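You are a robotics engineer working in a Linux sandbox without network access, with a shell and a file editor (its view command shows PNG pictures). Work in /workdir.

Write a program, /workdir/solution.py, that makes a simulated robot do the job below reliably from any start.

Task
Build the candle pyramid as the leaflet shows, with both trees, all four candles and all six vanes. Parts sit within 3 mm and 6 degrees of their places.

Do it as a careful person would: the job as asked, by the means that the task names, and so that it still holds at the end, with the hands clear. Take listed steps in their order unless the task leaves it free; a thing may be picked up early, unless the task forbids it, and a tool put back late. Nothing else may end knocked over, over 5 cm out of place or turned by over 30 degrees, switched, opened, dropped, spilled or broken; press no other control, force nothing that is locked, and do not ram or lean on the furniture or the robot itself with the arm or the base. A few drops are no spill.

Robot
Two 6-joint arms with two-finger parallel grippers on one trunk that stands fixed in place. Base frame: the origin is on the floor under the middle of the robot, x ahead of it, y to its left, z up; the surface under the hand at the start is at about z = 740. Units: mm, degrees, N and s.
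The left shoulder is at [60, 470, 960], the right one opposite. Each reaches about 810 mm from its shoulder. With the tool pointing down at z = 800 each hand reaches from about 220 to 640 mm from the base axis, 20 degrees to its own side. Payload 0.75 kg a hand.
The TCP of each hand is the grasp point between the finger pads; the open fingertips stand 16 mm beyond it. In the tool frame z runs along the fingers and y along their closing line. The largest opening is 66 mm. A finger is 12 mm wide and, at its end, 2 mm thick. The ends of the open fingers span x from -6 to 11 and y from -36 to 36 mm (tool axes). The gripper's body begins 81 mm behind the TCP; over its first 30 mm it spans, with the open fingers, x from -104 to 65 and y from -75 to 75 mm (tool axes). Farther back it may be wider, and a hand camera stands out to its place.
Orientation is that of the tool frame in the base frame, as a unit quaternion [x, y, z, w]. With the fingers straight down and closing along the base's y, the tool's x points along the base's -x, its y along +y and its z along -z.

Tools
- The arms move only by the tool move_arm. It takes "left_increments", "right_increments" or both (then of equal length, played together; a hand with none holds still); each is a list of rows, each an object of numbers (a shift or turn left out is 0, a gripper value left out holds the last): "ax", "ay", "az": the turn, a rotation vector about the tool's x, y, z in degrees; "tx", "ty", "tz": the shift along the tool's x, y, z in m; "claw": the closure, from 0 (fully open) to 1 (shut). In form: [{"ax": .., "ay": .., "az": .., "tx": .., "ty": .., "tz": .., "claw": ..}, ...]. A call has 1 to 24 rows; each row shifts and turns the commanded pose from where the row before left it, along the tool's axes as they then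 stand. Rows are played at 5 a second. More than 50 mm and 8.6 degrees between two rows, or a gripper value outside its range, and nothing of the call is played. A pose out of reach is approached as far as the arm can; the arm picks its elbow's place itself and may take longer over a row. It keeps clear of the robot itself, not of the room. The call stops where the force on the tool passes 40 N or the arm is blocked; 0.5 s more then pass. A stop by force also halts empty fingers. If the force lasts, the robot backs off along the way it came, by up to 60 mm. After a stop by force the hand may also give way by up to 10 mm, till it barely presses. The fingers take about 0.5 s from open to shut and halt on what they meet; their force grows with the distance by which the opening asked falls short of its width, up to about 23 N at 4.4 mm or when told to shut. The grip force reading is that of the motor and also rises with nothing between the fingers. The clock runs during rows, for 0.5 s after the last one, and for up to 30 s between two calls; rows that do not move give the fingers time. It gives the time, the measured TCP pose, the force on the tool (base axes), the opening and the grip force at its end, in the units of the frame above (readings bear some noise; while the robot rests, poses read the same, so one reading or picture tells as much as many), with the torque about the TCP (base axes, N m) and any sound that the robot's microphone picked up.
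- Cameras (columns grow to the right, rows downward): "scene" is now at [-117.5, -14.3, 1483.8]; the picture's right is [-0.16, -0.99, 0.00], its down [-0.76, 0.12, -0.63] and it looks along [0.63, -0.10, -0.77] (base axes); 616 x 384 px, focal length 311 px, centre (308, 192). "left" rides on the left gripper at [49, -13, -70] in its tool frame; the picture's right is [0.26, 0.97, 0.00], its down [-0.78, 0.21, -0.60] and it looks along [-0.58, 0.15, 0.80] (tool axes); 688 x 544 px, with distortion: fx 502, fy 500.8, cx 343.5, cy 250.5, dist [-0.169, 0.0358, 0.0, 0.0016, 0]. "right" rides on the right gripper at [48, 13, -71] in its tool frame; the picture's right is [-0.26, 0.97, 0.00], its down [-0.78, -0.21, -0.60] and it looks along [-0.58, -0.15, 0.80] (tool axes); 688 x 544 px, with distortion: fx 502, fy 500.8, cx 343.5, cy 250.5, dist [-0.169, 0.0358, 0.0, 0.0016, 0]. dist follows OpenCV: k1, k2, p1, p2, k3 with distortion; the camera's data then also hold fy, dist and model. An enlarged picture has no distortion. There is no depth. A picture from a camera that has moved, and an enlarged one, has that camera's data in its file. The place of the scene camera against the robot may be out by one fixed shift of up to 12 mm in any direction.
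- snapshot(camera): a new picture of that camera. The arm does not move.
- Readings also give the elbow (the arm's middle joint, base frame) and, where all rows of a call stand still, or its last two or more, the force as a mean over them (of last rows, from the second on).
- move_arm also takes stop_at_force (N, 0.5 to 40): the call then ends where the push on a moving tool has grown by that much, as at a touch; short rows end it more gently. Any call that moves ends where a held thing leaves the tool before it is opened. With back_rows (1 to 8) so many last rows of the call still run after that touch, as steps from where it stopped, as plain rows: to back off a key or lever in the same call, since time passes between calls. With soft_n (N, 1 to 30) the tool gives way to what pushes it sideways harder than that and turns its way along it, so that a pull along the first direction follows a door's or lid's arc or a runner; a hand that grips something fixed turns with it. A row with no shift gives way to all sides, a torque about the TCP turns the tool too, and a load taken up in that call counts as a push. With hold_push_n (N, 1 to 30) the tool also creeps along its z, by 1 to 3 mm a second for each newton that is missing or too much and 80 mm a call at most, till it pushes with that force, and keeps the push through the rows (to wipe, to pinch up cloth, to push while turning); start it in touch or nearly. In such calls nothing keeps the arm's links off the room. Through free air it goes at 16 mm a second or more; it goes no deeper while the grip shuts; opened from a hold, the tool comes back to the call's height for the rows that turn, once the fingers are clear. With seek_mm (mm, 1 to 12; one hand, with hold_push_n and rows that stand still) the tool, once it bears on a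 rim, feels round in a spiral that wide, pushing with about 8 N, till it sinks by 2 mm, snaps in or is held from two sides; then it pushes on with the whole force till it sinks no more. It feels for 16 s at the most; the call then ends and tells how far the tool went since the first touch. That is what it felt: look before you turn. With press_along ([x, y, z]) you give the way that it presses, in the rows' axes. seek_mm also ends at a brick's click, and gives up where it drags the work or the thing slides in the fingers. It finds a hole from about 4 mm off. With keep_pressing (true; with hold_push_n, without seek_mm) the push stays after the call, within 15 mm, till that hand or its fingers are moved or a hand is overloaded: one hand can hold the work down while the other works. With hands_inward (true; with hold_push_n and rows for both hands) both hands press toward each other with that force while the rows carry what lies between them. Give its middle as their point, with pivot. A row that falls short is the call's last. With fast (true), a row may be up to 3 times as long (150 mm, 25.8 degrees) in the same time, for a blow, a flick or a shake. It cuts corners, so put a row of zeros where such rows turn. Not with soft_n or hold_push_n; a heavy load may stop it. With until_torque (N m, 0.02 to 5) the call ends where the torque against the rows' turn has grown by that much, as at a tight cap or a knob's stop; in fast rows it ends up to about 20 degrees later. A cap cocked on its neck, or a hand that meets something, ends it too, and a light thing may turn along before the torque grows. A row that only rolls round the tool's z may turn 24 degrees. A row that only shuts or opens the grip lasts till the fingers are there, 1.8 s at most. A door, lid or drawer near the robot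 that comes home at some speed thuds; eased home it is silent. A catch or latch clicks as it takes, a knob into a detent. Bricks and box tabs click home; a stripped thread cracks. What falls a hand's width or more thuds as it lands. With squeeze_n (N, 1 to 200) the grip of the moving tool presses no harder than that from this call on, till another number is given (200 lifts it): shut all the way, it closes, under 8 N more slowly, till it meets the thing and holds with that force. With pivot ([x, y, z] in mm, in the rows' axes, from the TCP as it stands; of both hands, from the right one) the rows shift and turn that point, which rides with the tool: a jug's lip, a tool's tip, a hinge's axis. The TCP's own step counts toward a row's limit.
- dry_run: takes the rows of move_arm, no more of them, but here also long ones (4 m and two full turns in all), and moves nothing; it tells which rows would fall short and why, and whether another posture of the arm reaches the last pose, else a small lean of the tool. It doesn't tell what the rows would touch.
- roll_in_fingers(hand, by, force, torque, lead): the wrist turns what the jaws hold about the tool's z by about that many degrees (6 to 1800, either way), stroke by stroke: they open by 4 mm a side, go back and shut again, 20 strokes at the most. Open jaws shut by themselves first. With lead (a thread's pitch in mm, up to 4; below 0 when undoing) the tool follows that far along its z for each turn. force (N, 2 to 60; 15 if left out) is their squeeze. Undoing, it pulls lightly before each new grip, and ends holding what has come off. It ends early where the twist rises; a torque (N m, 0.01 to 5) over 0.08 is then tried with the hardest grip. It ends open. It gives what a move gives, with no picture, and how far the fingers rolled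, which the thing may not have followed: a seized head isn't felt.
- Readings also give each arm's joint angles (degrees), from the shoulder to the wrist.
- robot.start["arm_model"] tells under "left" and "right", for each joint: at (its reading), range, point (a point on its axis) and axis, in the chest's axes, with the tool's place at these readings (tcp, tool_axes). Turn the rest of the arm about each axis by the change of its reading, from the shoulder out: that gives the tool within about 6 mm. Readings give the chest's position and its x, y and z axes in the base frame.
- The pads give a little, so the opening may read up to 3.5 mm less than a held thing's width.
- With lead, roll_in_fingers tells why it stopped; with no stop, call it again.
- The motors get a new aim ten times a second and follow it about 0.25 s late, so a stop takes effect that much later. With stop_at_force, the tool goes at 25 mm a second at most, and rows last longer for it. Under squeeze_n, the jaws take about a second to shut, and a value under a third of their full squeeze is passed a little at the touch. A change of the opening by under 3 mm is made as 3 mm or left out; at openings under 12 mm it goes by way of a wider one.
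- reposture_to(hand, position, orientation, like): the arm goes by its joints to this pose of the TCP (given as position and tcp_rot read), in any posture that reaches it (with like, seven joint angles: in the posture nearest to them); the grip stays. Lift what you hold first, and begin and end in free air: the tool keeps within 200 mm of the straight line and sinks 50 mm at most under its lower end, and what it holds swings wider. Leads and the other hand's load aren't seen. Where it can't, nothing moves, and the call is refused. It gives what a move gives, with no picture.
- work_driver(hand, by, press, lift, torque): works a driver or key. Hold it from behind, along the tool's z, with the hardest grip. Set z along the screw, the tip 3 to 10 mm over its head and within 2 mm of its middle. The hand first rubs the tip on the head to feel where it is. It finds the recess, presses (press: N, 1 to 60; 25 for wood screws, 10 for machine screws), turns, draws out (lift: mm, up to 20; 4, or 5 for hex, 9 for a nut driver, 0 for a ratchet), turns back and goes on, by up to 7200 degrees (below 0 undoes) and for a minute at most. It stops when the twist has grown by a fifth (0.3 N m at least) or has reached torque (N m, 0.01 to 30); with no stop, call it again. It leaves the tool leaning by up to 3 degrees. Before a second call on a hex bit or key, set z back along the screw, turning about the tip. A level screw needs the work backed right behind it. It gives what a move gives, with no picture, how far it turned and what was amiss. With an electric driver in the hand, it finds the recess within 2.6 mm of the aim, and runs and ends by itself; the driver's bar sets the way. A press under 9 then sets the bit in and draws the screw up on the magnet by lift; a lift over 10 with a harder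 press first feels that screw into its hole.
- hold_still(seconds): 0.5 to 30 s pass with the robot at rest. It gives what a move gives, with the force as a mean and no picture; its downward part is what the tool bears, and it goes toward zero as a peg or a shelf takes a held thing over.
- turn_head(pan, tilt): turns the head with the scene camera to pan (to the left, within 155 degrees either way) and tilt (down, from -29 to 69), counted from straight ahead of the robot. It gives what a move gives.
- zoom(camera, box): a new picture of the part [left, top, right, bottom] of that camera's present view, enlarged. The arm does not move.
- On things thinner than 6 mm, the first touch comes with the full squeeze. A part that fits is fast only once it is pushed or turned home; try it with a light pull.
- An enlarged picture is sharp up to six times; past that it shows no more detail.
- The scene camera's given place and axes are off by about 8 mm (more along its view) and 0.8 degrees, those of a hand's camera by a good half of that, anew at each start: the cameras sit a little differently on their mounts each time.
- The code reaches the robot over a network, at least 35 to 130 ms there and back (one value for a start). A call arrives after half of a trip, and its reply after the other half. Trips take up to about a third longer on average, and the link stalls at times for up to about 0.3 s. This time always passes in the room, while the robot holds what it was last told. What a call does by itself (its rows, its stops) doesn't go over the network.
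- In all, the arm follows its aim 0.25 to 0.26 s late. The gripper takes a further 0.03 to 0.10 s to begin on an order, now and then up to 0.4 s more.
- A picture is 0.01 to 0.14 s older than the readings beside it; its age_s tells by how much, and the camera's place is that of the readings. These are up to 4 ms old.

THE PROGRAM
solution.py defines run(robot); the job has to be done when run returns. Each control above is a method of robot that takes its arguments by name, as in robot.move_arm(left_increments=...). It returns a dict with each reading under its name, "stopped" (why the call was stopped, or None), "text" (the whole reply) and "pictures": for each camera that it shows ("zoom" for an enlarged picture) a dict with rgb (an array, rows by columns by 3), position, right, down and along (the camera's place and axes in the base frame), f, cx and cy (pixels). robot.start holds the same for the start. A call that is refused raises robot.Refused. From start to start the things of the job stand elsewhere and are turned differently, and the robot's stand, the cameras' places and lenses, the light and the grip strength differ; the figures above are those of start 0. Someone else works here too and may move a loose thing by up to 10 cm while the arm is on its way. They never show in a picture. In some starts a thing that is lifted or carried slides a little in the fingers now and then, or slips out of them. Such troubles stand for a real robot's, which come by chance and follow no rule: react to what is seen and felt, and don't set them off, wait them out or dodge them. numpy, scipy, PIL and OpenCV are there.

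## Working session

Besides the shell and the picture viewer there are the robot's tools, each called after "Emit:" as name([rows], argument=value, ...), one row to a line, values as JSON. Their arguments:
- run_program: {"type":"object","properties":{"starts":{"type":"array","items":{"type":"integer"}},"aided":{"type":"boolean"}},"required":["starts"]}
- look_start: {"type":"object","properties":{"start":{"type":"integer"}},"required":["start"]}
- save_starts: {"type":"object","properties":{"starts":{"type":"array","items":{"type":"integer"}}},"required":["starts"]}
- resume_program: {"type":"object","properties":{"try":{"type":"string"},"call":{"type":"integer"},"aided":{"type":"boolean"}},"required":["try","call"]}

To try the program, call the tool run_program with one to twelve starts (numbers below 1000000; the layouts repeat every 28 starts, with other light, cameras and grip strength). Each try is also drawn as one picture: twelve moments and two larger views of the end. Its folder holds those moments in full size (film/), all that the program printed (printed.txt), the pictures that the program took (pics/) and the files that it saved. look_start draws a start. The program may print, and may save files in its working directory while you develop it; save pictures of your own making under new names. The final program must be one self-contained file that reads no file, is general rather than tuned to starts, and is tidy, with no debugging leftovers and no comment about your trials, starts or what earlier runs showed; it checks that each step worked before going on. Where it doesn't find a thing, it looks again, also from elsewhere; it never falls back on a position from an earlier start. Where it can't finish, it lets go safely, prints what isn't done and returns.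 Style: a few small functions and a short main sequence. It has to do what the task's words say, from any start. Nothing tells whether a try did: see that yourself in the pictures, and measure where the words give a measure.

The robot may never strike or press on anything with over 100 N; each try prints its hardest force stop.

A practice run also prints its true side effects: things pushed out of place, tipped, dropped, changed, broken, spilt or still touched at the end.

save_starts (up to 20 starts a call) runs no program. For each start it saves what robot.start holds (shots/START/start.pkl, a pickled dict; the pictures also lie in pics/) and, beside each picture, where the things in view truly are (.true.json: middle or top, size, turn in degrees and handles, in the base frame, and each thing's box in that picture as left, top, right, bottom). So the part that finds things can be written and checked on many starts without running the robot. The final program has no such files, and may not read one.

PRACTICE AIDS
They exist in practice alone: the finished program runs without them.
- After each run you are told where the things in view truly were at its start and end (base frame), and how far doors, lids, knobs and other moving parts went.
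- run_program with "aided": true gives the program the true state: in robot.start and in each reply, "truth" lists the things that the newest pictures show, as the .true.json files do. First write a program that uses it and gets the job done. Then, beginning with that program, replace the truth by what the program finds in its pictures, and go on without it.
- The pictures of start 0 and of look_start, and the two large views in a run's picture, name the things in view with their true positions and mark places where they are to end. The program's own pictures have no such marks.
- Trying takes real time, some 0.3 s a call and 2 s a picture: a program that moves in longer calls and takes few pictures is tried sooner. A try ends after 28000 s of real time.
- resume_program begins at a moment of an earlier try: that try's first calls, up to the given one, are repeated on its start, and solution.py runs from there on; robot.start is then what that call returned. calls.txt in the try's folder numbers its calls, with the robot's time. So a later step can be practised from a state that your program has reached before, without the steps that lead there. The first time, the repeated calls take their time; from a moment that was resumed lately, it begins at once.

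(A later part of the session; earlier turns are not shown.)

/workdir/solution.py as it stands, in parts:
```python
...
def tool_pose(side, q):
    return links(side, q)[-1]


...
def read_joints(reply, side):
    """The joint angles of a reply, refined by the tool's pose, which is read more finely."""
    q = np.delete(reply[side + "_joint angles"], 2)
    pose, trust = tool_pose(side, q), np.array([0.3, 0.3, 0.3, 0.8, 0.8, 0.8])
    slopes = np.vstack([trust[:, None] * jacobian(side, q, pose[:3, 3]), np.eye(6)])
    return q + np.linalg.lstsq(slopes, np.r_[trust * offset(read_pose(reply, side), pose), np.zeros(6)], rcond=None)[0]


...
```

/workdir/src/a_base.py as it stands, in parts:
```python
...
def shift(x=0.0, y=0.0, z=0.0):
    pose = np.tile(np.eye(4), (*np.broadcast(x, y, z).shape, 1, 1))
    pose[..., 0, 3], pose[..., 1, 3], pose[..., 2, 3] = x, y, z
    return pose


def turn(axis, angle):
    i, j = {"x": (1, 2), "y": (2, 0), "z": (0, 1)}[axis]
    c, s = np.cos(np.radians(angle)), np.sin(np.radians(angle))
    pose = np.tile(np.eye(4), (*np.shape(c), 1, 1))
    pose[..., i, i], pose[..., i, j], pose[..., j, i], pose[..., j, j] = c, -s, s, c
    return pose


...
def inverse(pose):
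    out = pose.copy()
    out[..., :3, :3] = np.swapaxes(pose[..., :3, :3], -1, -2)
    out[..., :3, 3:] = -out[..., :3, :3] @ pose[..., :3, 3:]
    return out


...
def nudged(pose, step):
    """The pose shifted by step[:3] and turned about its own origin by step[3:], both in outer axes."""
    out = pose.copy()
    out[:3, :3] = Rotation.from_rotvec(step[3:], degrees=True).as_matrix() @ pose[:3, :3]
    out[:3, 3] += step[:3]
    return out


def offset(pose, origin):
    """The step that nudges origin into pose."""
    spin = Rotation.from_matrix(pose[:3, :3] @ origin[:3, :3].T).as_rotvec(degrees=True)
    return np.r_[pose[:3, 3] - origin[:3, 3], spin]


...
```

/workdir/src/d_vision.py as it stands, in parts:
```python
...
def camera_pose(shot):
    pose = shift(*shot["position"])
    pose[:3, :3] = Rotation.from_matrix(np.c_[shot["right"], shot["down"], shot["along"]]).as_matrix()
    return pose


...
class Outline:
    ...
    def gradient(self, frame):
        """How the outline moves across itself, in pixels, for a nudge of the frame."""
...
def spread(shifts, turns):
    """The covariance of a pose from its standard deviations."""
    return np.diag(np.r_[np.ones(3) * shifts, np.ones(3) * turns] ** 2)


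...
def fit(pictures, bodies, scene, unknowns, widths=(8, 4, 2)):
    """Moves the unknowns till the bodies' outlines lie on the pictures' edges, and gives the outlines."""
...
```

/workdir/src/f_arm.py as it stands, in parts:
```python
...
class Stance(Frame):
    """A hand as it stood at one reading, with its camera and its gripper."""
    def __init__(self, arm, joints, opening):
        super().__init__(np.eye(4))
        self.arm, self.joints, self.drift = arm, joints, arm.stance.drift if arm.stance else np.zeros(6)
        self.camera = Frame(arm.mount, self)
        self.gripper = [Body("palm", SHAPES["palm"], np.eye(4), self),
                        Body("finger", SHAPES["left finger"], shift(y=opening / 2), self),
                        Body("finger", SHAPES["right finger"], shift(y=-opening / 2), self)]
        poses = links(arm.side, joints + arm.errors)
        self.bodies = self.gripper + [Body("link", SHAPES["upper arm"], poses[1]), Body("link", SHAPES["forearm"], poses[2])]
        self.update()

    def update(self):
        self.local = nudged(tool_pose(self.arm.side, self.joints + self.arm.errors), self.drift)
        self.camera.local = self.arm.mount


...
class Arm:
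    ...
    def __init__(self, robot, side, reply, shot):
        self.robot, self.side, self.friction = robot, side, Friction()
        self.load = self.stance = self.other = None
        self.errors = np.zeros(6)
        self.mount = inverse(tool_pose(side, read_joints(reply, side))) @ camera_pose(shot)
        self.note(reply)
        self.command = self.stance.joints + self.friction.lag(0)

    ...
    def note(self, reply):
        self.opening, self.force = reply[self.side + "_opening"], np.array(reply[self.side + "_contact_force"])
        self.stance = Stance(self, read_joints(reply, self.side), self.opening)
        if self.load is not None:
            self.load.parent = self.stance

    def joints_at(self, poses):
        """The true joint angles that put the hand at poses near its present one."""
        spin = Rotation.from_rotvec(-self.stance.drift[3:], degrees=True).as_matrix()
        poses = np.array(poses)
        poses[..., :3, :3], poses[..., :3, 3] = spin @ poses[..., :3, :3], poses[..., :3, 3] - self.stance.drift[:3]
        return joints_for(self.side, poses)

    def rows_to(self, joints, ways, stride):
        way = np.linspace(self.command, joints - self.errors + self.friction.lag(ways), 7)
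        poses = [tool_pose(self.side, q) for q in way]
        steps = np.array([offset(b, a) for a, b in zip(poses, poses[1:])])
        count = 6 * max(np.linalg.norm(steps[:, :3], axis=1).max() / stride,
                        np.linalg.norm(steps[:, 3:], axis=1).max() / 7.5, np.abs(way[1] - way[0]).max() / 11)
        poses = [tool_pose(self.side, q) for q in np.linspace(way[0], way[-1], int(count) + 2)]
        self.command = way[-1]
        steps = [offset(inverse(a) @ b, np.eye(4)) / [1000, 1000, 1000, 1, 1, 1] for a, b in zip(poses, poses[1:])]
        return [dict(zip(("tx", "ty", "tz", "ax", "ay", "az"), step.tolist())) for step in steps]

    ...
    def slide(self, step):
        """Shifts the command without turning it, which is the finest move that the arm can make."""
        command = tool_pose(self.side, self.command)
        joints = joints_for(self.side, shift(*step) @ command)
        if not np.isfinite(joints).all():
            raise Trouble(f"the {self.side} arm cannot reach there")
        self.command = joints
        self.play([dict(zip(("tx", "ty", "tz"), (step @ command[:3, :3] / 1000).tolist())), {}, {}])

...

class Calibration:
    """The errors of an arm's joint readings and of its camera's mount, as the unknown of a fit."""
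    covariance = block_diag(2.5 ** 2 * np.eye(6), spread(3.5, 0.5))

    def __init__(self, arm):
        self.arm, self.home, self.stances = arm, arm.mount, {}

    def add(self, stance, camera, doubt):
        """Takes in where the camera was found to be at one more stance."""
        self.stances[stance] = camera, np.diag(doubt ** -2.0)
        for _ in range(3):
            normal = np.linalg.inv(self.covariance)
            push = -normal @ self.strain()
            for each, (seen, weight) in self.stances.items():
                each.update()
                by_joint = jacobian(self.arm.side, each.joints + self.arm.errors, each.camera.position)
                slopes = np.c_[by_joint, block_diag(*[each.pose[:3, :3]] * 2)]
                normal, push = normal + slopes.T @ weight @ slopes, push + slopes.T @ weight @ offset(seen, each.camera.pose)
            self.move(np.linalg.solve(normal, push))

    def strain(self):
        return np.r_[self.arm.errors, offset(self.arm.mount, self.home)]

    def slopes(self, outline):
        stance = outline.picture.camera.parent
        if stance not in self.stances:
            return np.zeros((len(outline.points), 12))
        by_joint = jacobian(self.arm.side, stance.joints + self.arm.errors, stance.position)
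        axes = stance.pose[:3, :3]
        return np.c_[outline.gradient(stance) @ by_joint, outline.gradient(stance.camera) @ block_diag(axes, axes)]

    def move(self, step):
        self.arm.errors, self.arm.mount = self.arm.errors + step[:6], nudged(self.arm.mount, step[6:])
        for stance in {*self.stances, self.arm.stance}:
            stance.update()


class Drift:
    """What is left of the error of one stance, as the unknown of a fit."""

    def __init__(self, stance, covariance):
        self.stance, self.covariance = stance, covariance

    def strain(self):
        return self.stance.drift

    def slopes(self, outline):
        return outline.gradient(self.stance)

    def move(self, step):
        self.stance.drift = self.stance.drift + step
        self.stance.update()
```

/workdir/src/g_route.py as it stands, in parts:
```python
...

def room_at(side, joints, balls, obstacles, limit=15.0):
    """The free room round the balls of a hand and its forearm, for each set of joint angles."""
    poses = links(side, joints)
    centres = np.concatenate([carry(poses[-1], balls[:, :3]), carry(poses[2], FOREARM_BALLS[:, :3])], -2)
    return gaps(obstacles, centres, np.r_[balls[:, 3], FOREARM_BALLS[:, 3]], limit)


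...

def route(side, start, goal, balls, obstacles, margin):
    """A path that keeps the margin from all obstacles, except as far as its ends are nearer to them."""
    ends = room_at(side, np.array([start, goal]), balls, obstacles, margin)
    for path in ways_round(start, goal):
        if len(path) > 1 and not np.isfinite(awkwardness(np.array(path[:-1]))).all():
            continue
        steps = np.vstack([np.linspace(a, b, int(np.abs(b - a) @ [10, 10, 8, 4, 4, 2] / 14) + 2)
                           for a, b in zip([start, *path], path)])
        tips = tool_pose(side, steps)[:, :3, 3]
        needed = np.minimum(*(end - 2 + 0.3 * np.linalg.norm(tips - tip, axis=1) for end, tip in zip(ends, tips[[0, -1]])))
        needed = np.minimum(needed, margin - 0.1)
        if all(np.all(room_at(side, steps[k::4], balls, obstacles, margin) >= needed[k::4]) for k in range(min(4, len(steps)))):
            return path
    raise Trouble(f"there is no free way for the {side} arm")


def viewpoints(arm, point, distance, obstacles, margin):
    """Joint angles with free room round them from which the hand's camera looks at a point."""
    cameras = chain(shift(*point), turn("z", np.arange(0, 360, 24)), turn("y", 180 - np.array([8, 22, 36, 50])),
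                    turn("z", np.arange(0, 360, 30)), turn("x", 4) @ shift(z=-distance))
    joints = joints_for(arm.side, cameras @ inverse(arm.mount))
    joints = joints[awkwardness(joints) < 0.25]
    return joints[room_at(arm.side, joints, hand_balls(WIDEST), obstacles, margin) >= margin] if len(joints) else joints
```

```bash
cd /workdir && cat src/h_world.py dev/t_cal.py dev/rec.py dev/off.py dev/dv.py dev/c6.py
```

```text
# ---------------------------------------------------------------- the world as the cameras see it

TABLE_COLOUR = np.array([68.0, 104.0, 95.0])
FLAT = spread([8, 8, 0.6], [0.15, 0.15, 3])
FACING = turn("z", np.arange(-120, -59, 4))


def table_gain(rgb):
    """What a camera's colours must be multiplied by so that the table has its true colour, if it is in view."""
    pixels = rgb[::3, ::3].reshape(-1, 3).astype(float)
    light, red, blue = tones(pixels).T
    table = (light > 3.9) & (red < -0.2) & (red > -0.75) & (blue < 0.12) & (blue > -0.35)
    return TABLE_COLOUR / np.median(pixels[table], 0) if table.mean() > 0.06 else None


class World:
    """The robot and all that it knows of the things on the table."""

    def __init__(self, robot):
        self.robot, reply = robot, robot.turn_head(pan=0, tilt=50)
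        self.arms = [Arm(robot, side, reply, self.shoot(side)) for side in SIDES]
        self.arms[0].other, self.arms[1].other = self.arms[::-1]
        self.view = self.shoot("scene")
        self.head = Frame(camera_pose(self.view))
        self.gains = {name: [] for name in ("scene", *SIDES)}
        self.trunk, self.things, self.top = Body("trunk", SHAPES["trunk"], np.eye(4)), [], None

    def shoot(self, camera):
        return self.robot.snapshot(camera=camera)["pictures"][camera]

    def add(self, name, pose, parent=None):
        self.things.append(Body(name, SHAPES[name], pose, parent))
        return self.things[-1]

    def all(self, *names):
        return [thing for thing in self.things if thing.name in names]

    def obstacles(self, arm, *left_out):
        things = [thing for thing in self.things if thing is not arm.load and thing not in left_out]
        return things + [self.trunk] + arm.other.stance.bodies

    def develop(self, name, shot, camera, wide=True):
        gain = table_gain(shot["rgb"]) if wide and len(self.gains[name]) < 9 else None
        self.gains[name] += [] if gain is None else [gain]
        return Picture(shot, camera, np.median(self.gains[name] or [np.ones(3)], 0),
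                       [body for arm in self.arms for body in (arm.stance.gripper if name == arm.side else arm.stance.bodies)])

    def hand_picture(self, arm):
        return self.develop(arm.side, self.shoot(arm.side), arm.stance.camera)

    def zoom(self, middle, f):
        """An enlarged shot of the scene camera round a direction, given as its slopes."""
        size = np.array(self.view["rgb"].shape[1::-1])
        half = size / 2 * max(self.view["f"] / f, 1 / 6)
        centre = np.clip(np.array([self.view["cx"], self.view["cy"]]) + self.view["f"] * np.array(middle), half, size - half)
        return self.robot.zoom(camera="scene", box=np.rint([*centre - half, *centre + half]).astype(int).tolist())["pictures"]["zoom"]

    def scene_picture(self, point, height):
        """A picture of the scene camera that shows so many mm round a point."""
        seen = carry(inverse(self.head.pose), point)
        shot = self.zoom(seen[:2] / seen[2], len(self.view["rgb"]) * np.linalg.norm(seen) / height)
        return self.develop("scene", shot, Frame(inverse(camera_pose(self.view)) @ camera_pose(shot), self.head), False)

    def survey(self):
        """A sharp picture of the whole table, put together from enlarged ones."""
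        def lens(f, cx, cy, **_):
            return np.array([[f, 0, cx - 0.5], [0, f, cy - 0.5], [0, 0, 1]])

        whole = dict(f=1100.0, cx=1090.0, cy=370.0, rgb=np.zeros((720, 2180, 3), np.uint8))
        tiles = [self.zoom((u, v), 1250) for u in (-0.7, -0.235, 0.235, 0.7) for v in (-0.16, 0.13)]
        for shot in [self.shoot("scene"), *tiles]:
            warp = lens(**shot) @ (inverse(camera_pose(shot)) @ camera_pose(self.view))[:3, :3] @ np.linalg.inv(lens(**whole))
            cv2.warpPerspective(shot["rgb"], warp, (2180, 720), whole["rgb"], cv2.INTER_LINEAR | cv2.WARP_INVERSE_MAP,
                                cv2.BORDER_TRANSPARENT)
        return self.develop("scene", whole, self.head)

    def travel(self, arm, joints, margin=25.0):
        balls = hand_balls(arm.opening)
        if arm.load is not None:
            balls = np.vstack([balls, body_balls(arm.load, arm.load.local)])
        path = route(arm.side, arm.joints, joints, balls, self.obstacles(arm), margin)
        arm.follow(path, stride=42.0 if arm.load is None else 28.0)

    def park(self, arm):
        joints = joints_for(arm.side, shift(280, -540 * SIDES[arm.side], 1100) @ turn("y", 180))
        if np.abs(joints - arm.joints).max() > 6:
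            self.travel(arm, joints)


def table_top(picture):
    """The outline of the table."""
    table = cv2.morphologyEx(np.uint8(picture.chances()[..., FLOOR] > 0.5), cv2.MORPH_OPEN, np.ones((7, 7)))
    contour = max(cv2.findContours(table, cv2.RETR_EXTERNAL, cv2.CHAIN_APPROX_SIMPLE)[0], key=cv2.contourArea)
    return picture.on_level(cv2.convexHull(contour)[:, 0], TABLE)


def find_fixture(world, search, name, turns):
    """Finds one of the large things that stand flat on the table."""
    body = Body(name, SHAPES[name], np.eye(4))
    found = []
    for seed in search.seeds(body.solids[0].material, 45, 3):
        found += search.poses(body, turns, np.r_[seed[:2], TABLE], 150, 1)
    if not found:
        raise Trouble(f"the {name} is not in sight")
    return found


def set_down(world, picture, name, pose):
    body = world.add(name, pose)
    return agreement(fit([picture], [body], world.things, [Loose(body, FLAT)], (14, 8, 4, 2)))[0]


def find_fixtures(world, picture):
    """Finds the base, the leaflet and the two boards, with the parts that stand in the rack's holders."""
    world.top = table_top(picture)
    search = Search(picture, [], 3, world.top)
    for name, turns in (("base", turn("z", np.arange(0, 180, 4))), ("leaflet", FACING)):
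        set_down(world, picture, name, max(find_fixture(world, search, name, turns), key=lambda entry: entry[0])[1])
        search.explain(world.things[-1])
    boards = [(score, pose, name) for name in ("rack", "tray") for score, pose in find_fixture(world, search, name, FACING)]
    pairs = [(a, b) for a in boards for b in boards
             if a[2] == "rack" and b[2] == "tray" and np.linalg.norm(a[1][:3, 3] - b[1][:3, 3]) > 240]
    if not pairs:
        raise Trouble("the boards are not in sight")
    for _, pose, name in max(pairs, key=lambda pair: pair[0][0] + pair[1][0]):
        set_down(world, picture, name, pose)
    rack, = world.all("rack")
    for name, holders in (("candle", CANDLE_HOLDERS), ("post", POST_HOLDERS), ("shaft", [SHAFT_HOLDER])):
        for at in holders:
            world.add(name, shift(*at, 8.0), rack)


def absorb_view(world, calibration, landmarks):
    """Takes a picture with a hand whose place is still in doubt, and improves the arm's calibration with it."""
    arm, first = calibration.arm, len(calibration.stances) < 3
    picture, stance = world.hand_picture(arm), arm.stance
    outlines = [Outline(picture, body, world.things) for body in landmarks if in_view(picture, body)]
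    stance.camera.pose = nudged(stance.camera.pose, line_up(picture, outlines, *((75, 7) if first else (25, 1.5)))[0])
    loose = Loose(stance.camera, spread(15, 3))
    share, count = agreement(fit([picture], landmarks, world.things, [loose], (12, 8, 4, 2)))
    if share > 0.45 and count > 120:
        calibration.add(stance, stance.camera.pose, np.r_[1.5, 1.5, 1.5, 0.25, 0.25, 0.25] + loose.doubt)
        return [picture]
    stance.update()
    return []


def calibrate(world, survey):
    """Looks at the base and the boards from many sides, to learn where the hands and the cameras truly are."""
    (base,), boards = world.all("base"), world.all("rack", "tray")
    landmarks, pictures, unknowns = world.all("base", "rack", "tray", "candle", "post", "shaft"), [survey], []
    for arm in world.arms:
        calibration, used = Calibration(arm), [arm.joints]
        board = min(boards, key=lambda body: np.linalg.norm(body.centre - SHOULDERS[arm.side]))
        between = (base.centre + board.centre) / 2
        for point in [base.centre, between, base.centre, board.centre, between] * 3:
            choices = viewpoints(arm, point, 330, world.obstacles(arm), 70 if len(calibration.stances) < 3 else 45)
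            if len(choices) and len(calibration.stances) < 8:
                novelty = np.linalg.norm((choices[:, None] - used) * [1, 1.5, 1.5, 1, 1, 0.5], axis=2).min(1)
                used.append(choices[np.argmax(novelty)])
                world.travel(arm, used[-1], 45)
                pictures += absorb_view(world, calibration, landmarks)
        world.park(arm)
        if len(calibration.stances) < 4:
            raise Trouble(f"the {arm.side} camera does not see the base")
        unknowns += [calibration, *(Drift(stance, spread(0.3, 0.06)) for stance in calibration.stances)]
    unknowns += [Loose(world.head, spread(12, 1)), *(Loose(body, FLAT) for body in [base, *boards])]
    return fit(pictures, landmarks, world.things, unknowns, (8, 5, 3, 2)), unknowns
def run(robot):
    t=_tm.process_time(); w=World(robot)
    for a in w.arms:
        a.follow([a.joints+[0,-10,0,0,0,0],joints_for(a.side, shift(280, -540 * SIDES[a.side], 1100) @ turn("y", 180))])
    robot.tag='survey'; p=w.survey(); find_fixtures(w,p); print('fix',round(_tm.process_time()-t))
    robot.tag='cal'; o,U=calibrate(w,p)
    for u in U:
        if isinstance(u,Calibration): print(u.arm.side,len(u.stances),u.strain(),'sd',u.doubt[[0,1,2,3,4,5,6,8,11]],np.abs([s.drift for s in u.stances]).max(0)[:3])
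    print('head',U[-4].strain(),round(agreement(o)[0],2),[(b.name,b.position.round(1).tolist(),round(heading(b.pose[:3,0]),1)) for b in w.things[:4]])
    _pk.dump(dict(head=w.head.pose,gains=w.gains,arms={a.side:(a.errors,a.mount) for a in w.arms},things=[(b.name,b.pose) for b in w.things]),open('state.pkl','wb'))
# ---- dev recorder
import pickle as _pk, time as _tm, traceback as _tb
np.set_printoptions(precision=2,suppress=True,linewidth=220)
class Rec:
    def __init__(s,robot):
        s._r=robot; s.start=robot.start; s.Refused=robot.Refused; s.log=[s._strip('start',{},robot.start)]; s.tag=None
    def _strip(s,name,k,r):
        d={a:b for a,b in r.items() if a!='pictures'}
        if r.get('pictures'): d['pictures']={c:{**p,'rgb':cv2.imencode('.png',p['rgb'],[cv2.IMWRITE_PNG_COMPRESSION,1])[1].tobytes()} for c,p in r['pictures'].items()}
        d['call']=name; d['args']=k; d['tag']=getattr(s,'tag',None) if 'tag' in s.__dict__ else None; return d
    def __getattr__(s,name):
        def f(**k):
            r=getattr(s._r,name)(**k); s.log.append(s._strip(name,k,r)); return r
        return f
    def save(s): _pk.dump(s.log,open('log.pkl','wb'))
def recorded(fn):
    def run(robot):
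        r=Rec(robot); t=_tm.process_time()
        try: fn(r)
        except Exception: _tb.print_exc(file=__import__('sys').stdout)
        finally: r.save(); print('calls',len(r.log),'cpu',round(_tm.process_time()-t))
    return run
import os; os.environ['MODS']='a-z'
import sys; sys.path.insert(0,'/workdir/dev')
os.environ['MODS']='abcdefghijklmnopqrstuvwxyz'
from dv import *
import json
from PIL import Image
def truth(s): return [t for t in (lambda j: j if isinstance(j,list) else j['things'])(json.load(open(f'/workdir/shots/{s%28}/pics/000_scene.true.json')))]
def wire(p,bodies,gain=1.4,only=None):
    im=np.clip(p.rgb*gain,0,255).astype(np.uint8).copy(); eye=p.camera.position
    for b in only or bodies:
        if not in_view(p,b): continue
        for s in b.solids:
            e=s.edges(carry(inverse(b.pose),eye),2.5/p.scale(b.centre))
            X=carry(b.pose,e[:,:3]); X=X[(X-eye)@p.camera.pose[:3,2]>20]
            if not len(X): continue
            d=cast(bodies,eye,unit(X-eye))[0]; X=X[d>np.linalg.norm(X-eye,axis=1)-2]
            px=p.project(X); q=np.rint(px[p.shows(px)]).astype(int); im[q[:,1],q[:,0]]=(255,0,255)
    return im
def calrun(name):
    "world, survey picture and calibration pictures of a t_cal run"
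    L=rlog(name); R=Fake(L); w=World(R); st=pickle.load(open(glob.glob(f'/workdir/runs/{name}*/state.pkl')[0],'rb'))
    while L[R.i+1]['tag']!='survey': R.i+=1
    for a in w.arms: a.errors,a.mount0,a.mount=st['arms'][a.side][0],a.mount,st['arms'][a.side][1]; a.note(L[R.i])
    w.gains=st['gains']; sv=w.survey(); w.head0=w.head.pose; w.head.pose=st['head']
    for n,P in st['things']: w.add(n,P)
    for b in w.things[4:]: b.ride_on(w.things[2])
    w.top=table_top(sv); pics=[]
    for i in range(R.i+1,len(L)):
        d=L[i]
        if d['call']=='move_arm':
            for a in w.arms: a.note(d)
        elif d['call']=='snapshot':
            s=d['args']['camera']; a=[a for a in w.arms if a.side==s][0]; pics.append(w.develop(s,d['pictures'][s],a.stance.camera))
    return w,sv,pics
RUNS=['017_start0']+[f'018_start{s}' for s in (31,38,49,36,50,51,45,37)]
import sys; sys.path.insert(0,'/workdir/dev')
from env import *
globals().update(load(os.environ.get('MODS','abcd')))
from PIL import Image, ImageDraw
def draw(pic,outlines,scale=1,crop=None):
    im=np.clip(pic.rgb,0,255).astype(np.uint8).copy()
    if scale!=1: im=cv2.resize(im,None,fx=scale,fy=scale,interpolation=cv2.INTER_CUBIC)
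    allp=[]
    for o in outlines:
        if o.picture is not pic: continue
        px=o.pixels(); allp.append(px); m=o.misses() if hasattr(o,'found') else np.zeros(len(px)); w=getattr(o,'weight',np.ones(len(px)))
        for p,mm,ww in zip(px,m,w):
            c=(255,0,255) if ww==0 else ((0,255,0) if abs(mm)<1 else (0,160,255))
            q=np.rint((p+0.5)*scale-0.5).astype(int)
            if 0<=q[0]<im.shape[1]-1 and 0<=q[1]<im.shape[0]-1: im[q[1]:q[1]+2,q[0]:q[0]+2]=c
    if crop and allp:
        P=np.vstack(allp)*scale; a=np.maximum(P.min(0)-crop,0).astype(int); b=(P.max(0)+crop).astype(int); im=im[a[1]:b[1],a[0]:b[0]]
    return im
def sheet(ims,out='/workdir/pics/a.png',width=1900,maxh=1500):
    x=y=h=0; pos=[]
    for im in ims:
        if x+im.shape[1]>width and x: x=0;y+=h;h=0
        pos.append((x,y)); x+=im.shape[1]+2; h=max(h,im.shape[0]+2)
    W=max(p[0]+i.shape[1] for p,i in zip(pos,ims)); M=Image.new('RGB',(W,y+h))
    for p,i in zip(pos,ims): M.paste(Image.fromarray(i),p)
    if M.height>maxh: M=M.resize((int(M.width*maxh/M.height),maxh),Image.LANCZOS)
    M.save(out)
def shot(d): return list(d['pictures'].values())[0]
def shape_fit(make,params,bodies,pictures,scene,free,fixed=(),rounds=6,width=4,sig=1.0,verbose=True):
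    """joint fit of shape params and poses"""
    names=[k for k in params if k not in fixed]; P=dict(params); frames=list(free); homes=[f.pose for f in frames]
    def setshape(P):
        s=make(**P)
        for b in bodies: b.solids=s; b.corners=np.vstack([x.corners for x in s]); b.middle=(b.corners.min(0)+b.corners.max(0))/2; b.radius=np.linalg.norm(b.corners-b.middle,axis=1).max()+1
    for it in range(rounds):
        setshape(P); w=max(2,width*(1-it/(rounds-1)))
        outs=[o for o in (Outline(p,b,scene,most=900) for p in pictures for b in scene if in_view(p,b)) if len(o.points)]
        for o in outs: o.measure(w*max(1,o.picture.scale(o.body.centre)/2))
        from scipy.spatial import cKDTree
        def dist(o,solids):
            eye=carry(inverse(o.body.pose),o.picture.camera.position); d=np.zeros(len(o.points))
            for k in np.unique(o.solid):
                e=solids[k].edges(eye,0.25); m=o.solid==k
                if not len(e): continue
                X=carry(o.body.pose,e[:,:3]); px=o.picture.project(X); t=unit(o.picture.project(X+0.01*e[:,3:6]@o.body.pose[:3,:3].T)-px)
                j=cKDTree(e[:,:3]).query(o.points[m])[1]; n=t[j][:,::-1]*[1,-1]; n*=np.sign(np.sum(n*o.normals[m],1))[:,None]
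                d[m]=np.sum((px[j]-o.pixels()[m])*n,1)
            return d
        var=[make(**{**P,k:P[k]+0.05}) for k in names]
        N=6*len(frames)+len(names); H=np.zeros((N,N)); g=np.zeros(N)
        for i,f in enumerate(frames):
            S=np.linalg.inv(free[f]); H[6*i:6*i+6,6*i:6*i+6]=S; g[6*i:6*i+6]=-S@offset(f.pose,homes[i])
        for i,k in enumerate(names): H[6*len(frames)+i,6*len(frames)+i]=1/sig**2; g[6*len(frames)+i]=-(P[k]-params[k])/sig**2/4
        for o in outs:
            m=o.misses(); sc=o.picture.scale(o.body.centre)
            Js=np.zeros((len(m),len(names)))
            if o.body in bodies:
                d0=dist(o,o.body.solids); Js=np.stack([np.clip((dist(o,v)-d0)/0.05,-80*sc,80*sc) for v in var],1)
            J=np.hstack([o.gradient(f) for f in frames]+[Js]); W=o.weight/(1+(m/(0.4*w*max(1,sc/2)))**2)**2/(0.25+(0.08*sc)**2)/3
            H+=J.T@(W[:,None]*J); g+=J.T@(W*m)
        x=np.linalg.solve(H,g)
        for i,f in enumerate(frames): f.pose=nudged(f.pose,x[6*i:6*i+6])
        for i,k in enumerate(names): P[k]+=float(np.clip(x[6*len(frames)+i],-1.5,1.5))
    setshape(P); sd=np.sqrt(np.diag(np.linalg.inv(H)))[6*len(frames):]
    if verbose: print('  '.join(f'{k}={P[k]:.2f}({s:.2f})' for k,s in zip(names,sd)))
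    outs=[o for o in (Outline(p,b,scene,most=600) for p in pictures for b in scene if in_view(p,b)) if len(o.points)]
    for o in outs: o.measure(3)
    return P,outs
def logf(path): return pickle.load(open(f'/workdir/runs/{path}/log.pkl','rb'))
def table_gain(rgbs):
    px=np.vstack([r[::4,::4].reshape(-1,3) for r in rgbs]).astype(float); t=tones(px)
    m=(t[:,1]<-0.15)&(t[:,1]>-0.75)&(t[:,2]<0.12)&(t[:,2]>-0.35)&(t[:,0]>3.9)
    return np.array([68,104,95])/np.median(px[m],0)
def qread(d,side): return np.delete(np.array(d[side+'_joint angles']),2)
class Lazy(dict):
    def __getitem__(s,k):
        v=dict.__getitem__(s,k)
        return cv2.imdecode(np.frombuffer(v,np.uint8),1) if k=='rgb' and isinstance(v,bytes) else v
def rlog(path):
    p=glob.glob(f'/workdir/runs/{path}*/log.pkl')[0]; L=pickle.load(open(p,'rb'))
    for d in L:
        if d.get('pictures'): d['pictures']={c:Lazy(v) for c,v in d['pictures'].items()}
    return L
class Fake:
    Refused=type('Refused',(Exception,),{})
    def __init__(s,L): s.L=L; s.start=L[0]; s.i=0
    def __getattr__(s,name):
        def f(**k):
            s.i+=1; d=s.L[s.i]; assert d['call']==name,(s.i,d['call'],name); return d
        return f
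from off import *
def recal(name,stages=((4,.8),(1,.2),(.3,.06),(.3,.06)),lmn=("base","rack","tray","candle","post","shaft")):
    w,sv,pics=calrun(name); lm=w.all(*lmn); U=[]; good=[sv]; D=[]
    for a in w.arms:
        C=Calibration(a); C.home=a.mount0
        for p in pics:
            st=p.camera.parent
            if st.arm is a and len(C.stances)<8:
                st.drift=np.zeros(6); st.update(); d=Drift(st,spread(8,2)); ag=agreement(fit([p],lm,w.things,[d],(12,8,4,2)))
                if ag[0]>.45: C.stances[st]=None; good.append(p); D.append(d)
        U.append(C)
    hl=Loose(w.head,spread(12,1)); hl.home=w.head0
    U+=D+[hl]+[Loose(b,FLAT) for b in w.all('base','rack','tray') if b in lm]
    for s in stages:
        for d in D: d.covariance=spread(*s)
        o=fit(good,lm,w.things,U,(5,) if s[0]>.5 else (3,))
    return w,good,U,o,D
if __name__=='__main__':
  for name in RUNS[int(sys.argv[1])::2]:
    t=time.time(); w,good,U,o,D=recal(name); T=truth(int(name.split('start')[1])); c=np.mean([x['centre'] for x in T if x['name']=='slim candle'],0)
    print(name,'base',(w.things[0].position-T[0]['centre']+[0,0,20]).round(1),'rack',(w.things[2].position-c+[0,0,43]).round(1),'drift',np.std([d.stance.drift for d in D],0),round(agreement(o)[0],2),round(time.time()-t))
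    for u in U[:2]: print('    ',u.strain())
    pickle.dump(dict(head=w.head.pose,gains=w.gains,arms={a.side:(a.errors,a.mount) for a in w.arms},things=[(b.name,b.pose) for b in w.things]),open(f'/workdir/runs/{name}/state.pkl','wb'))
```

```bash
cd /workdir; cat dev/c7.py dev/c8.py dev/env.py; ls runs; cat shots/0/pics/000_scene.true.json | head -c 3000
```

```text
from off import *
import c6
from scipy.optimize import least_squares
def gather(name):
    w,sv,pics=calrun(name); lm=w.all("base","rack","candle","post","shaft"); T=truth(int(name.split('start')[1])); c=np.mean([x['centre'] for x in T if x['name']=='slim candle'],0)
    good=[]
    for p in pics:
        st=p.camera.parent; d=Drift(st,spread(8,2)); ag=agreement(fit([p],lm,w.things,[d],(12,8,4,2)))
        if ag[0]>.5 and ag[1]>130: good.append(p)
    D=[Drift(p.camera.parent,spread(20,4)) for p in good]
    o=fit(good+[sv],lm,w.things,D+[Loose(w.head,spread(10,1)),Loose(w.things[2],spread([3,3,1.5],[.05,.05,1]))],(4,3,2))
    g=np.r_[(w.things[0].position[:2]-T[0]['centre'][:2]+w.things[2].position[:2]-c[:2])/2,w.things[0].position[2]-740]; out=[]
    for p in good:
        H=np.zeros((6,6))
        for x in o:
            if x.picture is p:
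                J=x.gradient(p.camera); blur=np.hypot(.5,.12*p.scale(x.body.centre)); W=x.weight/(1+(x.misses()/.7)**2)**2/(blur**2*(2+x.weight.sum()/30)); H+=J.T@(W[:,None]*J)
        st=p.camera.parent; out.append((st.arm.side,st.joints,shift(*-g)@p.camera.pose,H,st.arm.mount0))
    return out
if not os.path.exists('c7.pkl'): pickle.dump({n:gather(n) for n in RUNS},open('c7.pkl','wb'))
G=pickle.load(open('c7.pkl','rb'))
def model(side,q,x,m0):
    P=links(side,q); dq=x[:6].copy()
    r=lambda k:np.hypot(*(P[-1][:2,3]-P[k][:2,3]))/500
    dq[1]+=x[18]*r(0); dq[2]+=x[19]*r(2); dq[4]+=x[20]*r(3)
    B=nudged(shift(*SHOULDERS[side]),x[12:18])@shift(*-SHOULDERS[side])
    return B@tool_pose(side,q+dq)@nudged(m0,x[6:12])
for label,ex in (('plain',[0]*9),('xyz',[5,5,5,0,0,0,0,0,0]),('xyz+tilt',[5,5,5,.5,.5,0,0,0,0]),('xyz+sag',[5,5,5,0,0,0,.5,.5,.5])):
    sd=np.r_[[2.5]*6,[3.5]*3,[.5]*3,np.array(ex)+1e-4]; print(label); chi=[]
    for n in RUNS:
        line=''
        for side in SIDES:
            D=[d for d in G[n] if d[0]==side]; Ls=[np.linalg.cholesky(np.linalg.inv(np.linalg.inv(d[3]+1e-6*np.eye(6))+spread(.15,.035))).T for d in D]
            f=lambda y:np.concatenate([L@offset(d[2],model(side,d[1],y*sd,d[4])) for d,L in zip(D,Ls)]+[y])
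            r=least_squares(f,np.zeros(21)); x=r.x*sd; chi.append(2*r.cost/(6*len(D))); line+=f' {len(D)} {x[12:][np.array(ex)>0].round(1)} mount {x[6:9].round(1)}'
        if label=='xyz': print(n[4:],line)
    print('  chi',np.round(chi,1),np.mean(chi).round(2))
from off import *
from scipy.optimize import least_squares
G=pickle.load(open('c7.pkl','rb'))
def model(side,q,x,m0):
    s=SIDES[side]; q=q+x[:6]; P=links(side,q); r=lambda k:np.hypot(*(P[-1][:2,3]-P[k][:2,3]))/500
    q=q+[0,x[18]*r(0),x[19]*r(2),0,x[20]*r(3),0]+x[24:30]*(q-[30,25,90,0,60,0])/100
    B=nudged(shift(*SHOULDERS[side]),x[12:18])
    T=B@turn('z',s*q[0])@turn('y',q[1])@shift(60,x[23],300+x[21])@turn('y',q[2])@shift(z=300+x[22])@turn('z',s*q[3])@turn('y',q[4])@turn('z',s*q[5])@shift(z=200)
    return T@nudged(m0,x[6:12])
base=[5,5,5,.5,.5,0]
for label,ex in (('pose',base+[0]*12),('pose+links',base+[0,0,0,3,3,3]+[0]*6),('pose+sag',base+[.5,.5,.5]+[0]*9),('pose+scale',base+[0]*6+[.5]*6)):
    sd=np.r_[[2.5]*6,[3.5]*3,[.5]*3,np.array(ex)+1e-4]; chi=[]; X=[]
    for n in RUNS:
        line=''
        for side in SIDES:
            D=[d for d in G[n] if d[0]==side]; Ls=[np.linalg.cholesky(np.linalg.inv(np.linalg.inv(d[3]+1e-6*np.eye(6))+spread(.15,.035))).T for d in D]
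            f=lambda y:np.concatenate([L@offset(d[2],model(side,d[1],y*sd,d[4])) for d,L in zip(D,Ls)]+[y])
            r=least_squares(f,np.zeros(30)); x=r.x*sd; chi.append(2*r.cost/(6*len(D))); line+=f' {x[12:17].round(2)}'; X.append(x)
        if label=='pose': print(n[4:],line)
    m=np.r_[[0]*6,1,1,1,0,0,0,ex]>0; print(label,np.mean(chi).round(2),'mean',np.mean(X,0)[m],'sd',np.std(X,0)[m])
import sys,glob,pickle,os,time
def load(*names,extra=''):
    g={}
    files=sorted(glob.glob('/workdir/src/*.py'))
    if names: files=[f for f in files if os.path.basename(f)[0] in names[0]]
    for f in files: exec(compile(open(f).read(),f,'exec'),g)
    import numpy as np; np.set_printoptions(precision=2,suppress=True,linewidth=200)
    return g
def log(n): return pickle.load(open(glob.glob(f'/workdir/runs/{n:03d}_*/log.pkl')[0],'rb'))
003_start1
004_start0
005_start0
006_start0
007_start0
008_start0
008_start18
008_start7
009_start0
010_start0
011_start0
012_start0
013_start0
014_start0
015_start0
015_start7
016_start0
017_start0
018_start31
018_start36
018_start37
018_start38
018_start45
018_start49
018_start50
018_start51
{"time_s": 0.0, "things": [{"name": "pyramid base", "centre": [495.0, -122.0, 760.0], "size": [250.0, 250.0, 40.0], "yaw": -89.0, "tilt": 0, "foot_top_z": [740.0, 780.0], "box": [269, 155, 351, 220]}, {"name": "slim candle", "centre": [375.0, -328.0, 783.0], "size": [14.0, 14.0, 70.0], "yaw": -93.0, "tilt": 0, "foot_top_z": [748.0, 818.0], "box": [385, 192, 394, 207]}, {"name": "slim candle", "centre": [371.0, -394.0, 783.0], "size": [14.0, 14.0, 70.0], "yaw": -93.0, "tilt": 0, "foot_top_z": [748.0, 818.0], "box": [408, 190, 418, 205]}, {"name": "slim candle", "centre": [368.0, -460.0, 783.0], "size": [14.0, 14.0, 70.0], "yaw": -93.0, "tilt": 0, "foot_top_z":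 [748.0, 818.0], "box": [430, 187, 441, 203]}, {"name": "slim candle", "centre": [364.0, -526.0, 783.0], "size": [14.0, 14.0, 70.0], "yaw": -93.0, "tilt": 0, "foot_top_z": [748.0, 818.0], "box": [452, 185, 464, 201]}, {"name": "turntable", "centre": [520.0, -340.0, 771.0], "size": [104.0, 104.0, 46.0], "yaw": 6.0, "tilt": 0, "foot_top_z": [748.0, 794.0], "box": [360, 157, 393, 183]}, {"name": "little fir tree", "centre": [303.0, -178.0, 772.0], "size": [28.0, 28.0, 64.0], "yaw": 135.0, "tilt": 0, "foot_top_z": [740.0, 804.0], "box": [337, 224, 347, 241]}, {"name": "little fir tree", "centre": [293.0, -443.0, 772.0], "size": [28.0, 28.0, 64.0], "yaw": -58.0, "tilt": 0, "foot_top_z": [740.0, 804.0], "box": [432, 214, 445, 230]}, {"name": "turned post", "centre": [538.0, -462.0, 806.0], "size": [20.0, 19.0, 116.0], "yaw": -93.0, "tilt": 0, "foot_top_z": [748.0, 864.0], "box": [408, 134, 422, 164]}, {"name": "turned post", "centre": [536.0, -510.0, 806.0], "size": [20.0, 19.0, 116.0], "yaw": -93.0, "tilt": 0, "foot_top_z": [748.0, 864.0], "box": [422, 133, 438, 163]}, {"name": "cross beam", "centre": [669.0, -483.0, 759.0], "size": [180.0, 26.0, 12.0], "yaw": 57.0, "tilt": 37, "foot_top_z": [740.0, 777.0], "box": [378, 126, 431, 140]}, {"name": "centre shaft", "centre": [533.0, -558.0, 810.0], "size": [12.0, 12.0, 123.0], "yaw": -93.0, "tilt": 0, "foot_top_z": [749.0, 872.0], "box": [440, 142, 450, 156]}, {"name": "fan hub", "centre": [443.0, -556.0, 773.0], "size": [58.0, 58.0, 51.0], "yaw": 35.0, "tilt": 0, "foot_top_z": [748.0, 799.0], "box": [441, 168, 464, 188]}, {"name": "fan vane", "centre": [429.0, 410.0, 752.0], "size": [112.0, 41.0, 38.0], "yaw": 110.0, "tilt": 77, "foot_top_z": [721.0, 782.0], "box": [100, 214, 146, 240]}, {"name": "fan vane", "centre": [340.0, 248.0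, 753.0], "size": [112.0, 41.0, 38.0], "yaw": 1.0, "tilt": 51, "foot_top_z": [725.0, 782.0], "box": [171, 224, 186, 265]}, {"name": "fan vane", "centre": [403.0, 95.0, 756.0], "size": [112.0, 41.0, 38.0], "yaw": -151.0, "tilt": 56, "foot_top_z": [724.0, 788.0], "box": [224, 200, 256, 231]}]}
```

View /workdir/start0/pics/000_scene.png

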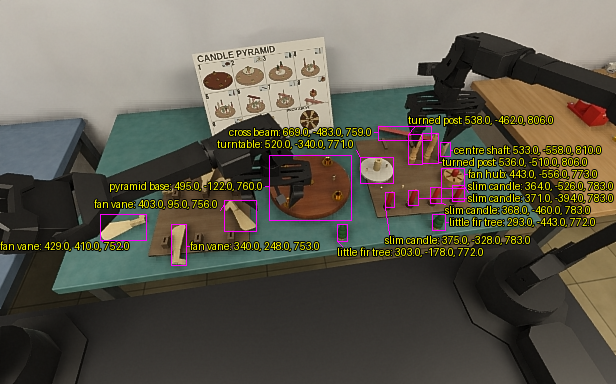

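```bash
cd /workdir && cp -r src /tmp/src_bak1 && cat > src/e_kin.py <<'EOF'


# ---------------------------------------------------------------- arm geometry

SIDES = {"left": -1, "right": 1}
UPPER_ARM, CRANK, FOREARM, HAND = np.hypot(60, 300), np.degrees(np.arctan2(60, 300)), 300.0, 200.0
LOWEST_JOINTS = np.array([-170.0, -100, 17, -170, 9, -170])
HIGHEST_JOINTS = np.array([170.0, 67, 165, 170, 122, 170])


class Linkage:
    """The links and joints of an arm, from its shoulder out."""

    def __init__(self, side):
        self.side, self.shoulder = side, shift(60, -470 * SIDES[side], 960)

    def links(self, q):
        """The pose after each joint, and last that of the tool."""
        s, q = SIDES[self.side], np.moveaxis(q, -1, 0)
        steps = [self.shoulder @ turn("z", s * q[0]), turn("y", q[1]), shift(60, 0, 300) @ turn("y", q[2]),
                 shift(z=FOREARM) @ turn("z", s * q[3]), turn("y", q[4]), turn("z", s * q[5]), shift(z=HAND)]
        return list(itertools.accumulate(steps, np.matmul))

    def tool(self, q):
        return self.links(q)[-1]

    def jacobian(self, q, point):
        """The nudge of a frame at a point of the hand for one degree of each joint."""
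        poses = self.links(q)[:6]
        axes = np.array([p[:3, 1] if k in (1, 2, 4) else SIDES[self.side] * p[:3, 2] for k, p in enumerate(poses)])
        return np.c_[np.radians(np.cross(axes, [point - p[:3, 3] for p in poses])), axes].T

    def joints_for(self, poses):
        """Joint angles for tool poses, with the elbow up and the wrist bent forward; not a number if too far."""
        s, poses = SIDES[self.side], inverse(self.shoulder) @ poses
        x, y, z = np.moveaxis(poses[..., :3, 3] - HAND * poses[..., :3, 2], -1, 0)
        waist, out = np.arctan2(y, x), np.hypot(x, y)
        with np.errstate(invalid="ignore"):
            elbow = np.arccos((out ** 2 + z ** 2 - UPPER_ARM ** 2 - FOREARM ** 2) / (2 * UPPER_ARM * FOREARM))
        lean = np.arctan2(out, z) - np.arctan2(FOREARM * np.sin(elbow), UPPER_ARM + FOREARM * np.cos(elbow))
        cw, sw, cf, sf = np.cos(waist), np.sin(waist), np.cos(lean + elbow), np.sin(lean + elbow)
        forearm = np.array([[cw * cf, sw * cf, -sf], [-sw, cw, 0 * cw], [cw * sf, sw * sf, cf]])
        wrist = np.moveaxis(forearm, (0, 1), (-2, -1)) @ poses[..., :3, :3]
        q = [s * waist, lean, elbow, s * np.arctan2(wrist[..., 1, 2], wrist[..., 0, 2]),
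             np.arccos(np.clip(wrist[..., 2, 2], -1, 1)), s * np.arctan2(wrist[..., 2, 1], -wrist[..., 2, 0])]
        return np.degrees(np.stack(q, -1)) + [0, -CRANK, CRANK, 0, 0, 0]

    def read(self, reply):
        """The joint angles of a reply, refined by the tool's pose, which is read more finely."""
        q, pose = np.delete(reply[self.side + "_joint angles"], 2), shift(*reply[self.side + "_position"])
        pose[:3, :3] = Rotation.from_quat(reply[self.side + "_tcp_rot"]).as_matrix()
        trust = np.array([0.3, 0.3, 0.3, 0.8, 0.8, 0.8])
        slopes = np.vstack([trust[:, None] * self.jacobian(q, pose[:3, 3]), np.eye(6)])
        return q + np.linalg.lstsq(slopes, np.r_[trust * offset(pose, self.tool(q)), np.zeros(6)], rcond=None)[0]
EOF
python - <<'EOF'
import re
p='/workdir/src/f_arm.py'; s=open(p).read()
s=s.replace("poses = links(arm.side, joints + arm.errors)","poses = arm.true.links(joints + arm.errors)")
s=s.replace("self.local = nudged(tool_pose(self.arm.side, self.joints + self.arm.errors), self.drift)","self.local = nudged(self.arm.true.tool(self.joints + self.arm.errors), self.drift)")
s=s.replace("""        self.errors = np.zeros(6)
        self.mount = inverse(tool_pose(side, read_joints(reply, side))) @ camera_pose(shot)""","""        self.nominal, self.true, self.errors = Linkage(side), Linkage(side), np.zeros(6)
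        self.mount = inverse(self.nominal.tool(self.nominal.read(reply))) @ camera_pose(shot)""")
s=s.replace("Stance(self, read_joints(reply, self.side), self.opening)","Stance(self, self.nominal.read(reply), self.opening)")
s=s.replace("return joints_for(self.side, poses)","return self.true.joints_for(poses)")
s=s.replace("poses = [tool_pose(self.side, q) for q in way]","poses = self.nominal.tool(way)")
s=s.replace("poses = [tool_pose(self.side, q) for q in np.linspace(way[0], way[-1], int(count) + 2)]","poses = self.nominal.tool(np.linspace(way[0], way[-1], int(count) + 2))")
s=s.replace("command = tool_pose(self.side, self.command)","command = self.nominal.tool(self.command)")
s=s.replace("joints = joints_for(self.side, shift(*step) @ command)","joints = self.nominal.joints_for(shift(*step) @ command)")
a=s.index("class Calibration:"); b=s.index("class Drift:")
s=s[:a]+'''class Calibration:
    """The errors of an arm's joint readings, its camera's mount and its shoulder, as the unknown of a fit."""
    covariance = block_diag(2.5 ** 2 * np.eye(6), spread(3.5, 0.5), spread(3.5, [0.3, 0.3, 0.01]))

    def __init__(self, arm):
        self.arm, self.home, self.stances = arm, arm.mount, {}

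    def add(self, stance, camera, doubt):
        """Takes in where the camera was found to be at one more stance."""
        self.stances[stance] = camera, np.diag(doubt ** -2.0)
        for _ in range(3):
            normal = np.linalg.inv(self.covariance)
            push = -normal @ self.strain()
            for each, (seen, weight) in self.stances.items():
                each.update()
                slopes = self.effect(each)
                normal += slopes.T @ weight @ slopes
                push += slopes.T @ weight @ offset(seen, each.camera.pose)
            self.move(np.linalg.solve(normal, push))

    def effect(self, stance):
        """The nudge of the camera at a stance for a unit of each error."""
        eye, axes, by_shoulder = stance.camera.position, stance.pose[:3, :3], np.eye(6)
        by_shoulder[:3, 3:] = np.radians(np.cross(np.eye(3), eye - self.arm.true.shoulder[:3, 3])).T
        return np.c_[self.arm.true.jacobian(stance.joints + self.arm.errors, eye), block_diag(axes, axes), by_shoulder]

    def strain(self):
        arm = self.arm
        return np.r_[arm.errors, offset(arm.mount, self.home), offset(arm.true.shoulder, arm.nominal.shoulder)]

    def slopes(self, outline):
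        stance = outline.picture.camera.parent
        if stance not in self.stances:
            return np.zeros((len(outline.points), len(self.covariance)))
        return outline.gradient(stance.camera) @ self.effect(stance)

    def move(self, step):
        arm = self.arm
        arm.errors, arm.mount = arm.errors + step[:6], nudged(arm.mount, step[6:12])
        arm.true.shoulder = nudged(arm.true.shoulder, step[12:])
        for stance in {*self.stances, arm.stance}:
            stance.update()


'''+s[b:]
open(p,'w').write(s)
p='/workdir/src/g_route.py'; s=open(p).read()
s=s.replace("def room_at(side, joints","def room_at(arm, joints").replace("poses = links(side, joints)","poses = arm.true.links(joints)")
s=s.replace("def route(side, start","def route(arm, start").replace("room_at(side,","room_at(arm,").replace("tool_pose(side, steps)","arm.true.tool(steps)").replace("{side} arm","{arm.side} arm")
s=s.replace("joints_for(arm.side, cameras @ inverse(arm.mount))","arm.true.joints_for(cameras @ inverse(arm.mount))").replace("room_at(arm.side,","room_at(arm,")
open(p,'w').write(s)
p='/workdir/src/h_world.py'; s=open(p).read()
s=s.replace("route(arm.side, arm.joints","route(arm, arm.joints").replace("joints_for(arm.side, shift(280","arm.true.joints_for(shift(280").replace("SHOULDERS[arm.side]","arm.true.shoulder[:3, 3]")
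open(p,'w').write(s)
EOF
grep -n "tool_pose\|joints_for(\|links(\|SHOULDERS\|read_joints" src/*.py | grep -v "self\.\|arm\.true"; sed -i 's/a.follow(\[a.joints+\[0,-10,0,0,0,0\],joints_for(a.side, /a.follow([a.joints+[0,-10,0,0,0,0],a.true.joints_for(/' dev/t_cal.py
```

```text
src/e_kin.py:17:    def links(self, q):
src/e_kin.py:33:    def joints_for(self, poses):
```

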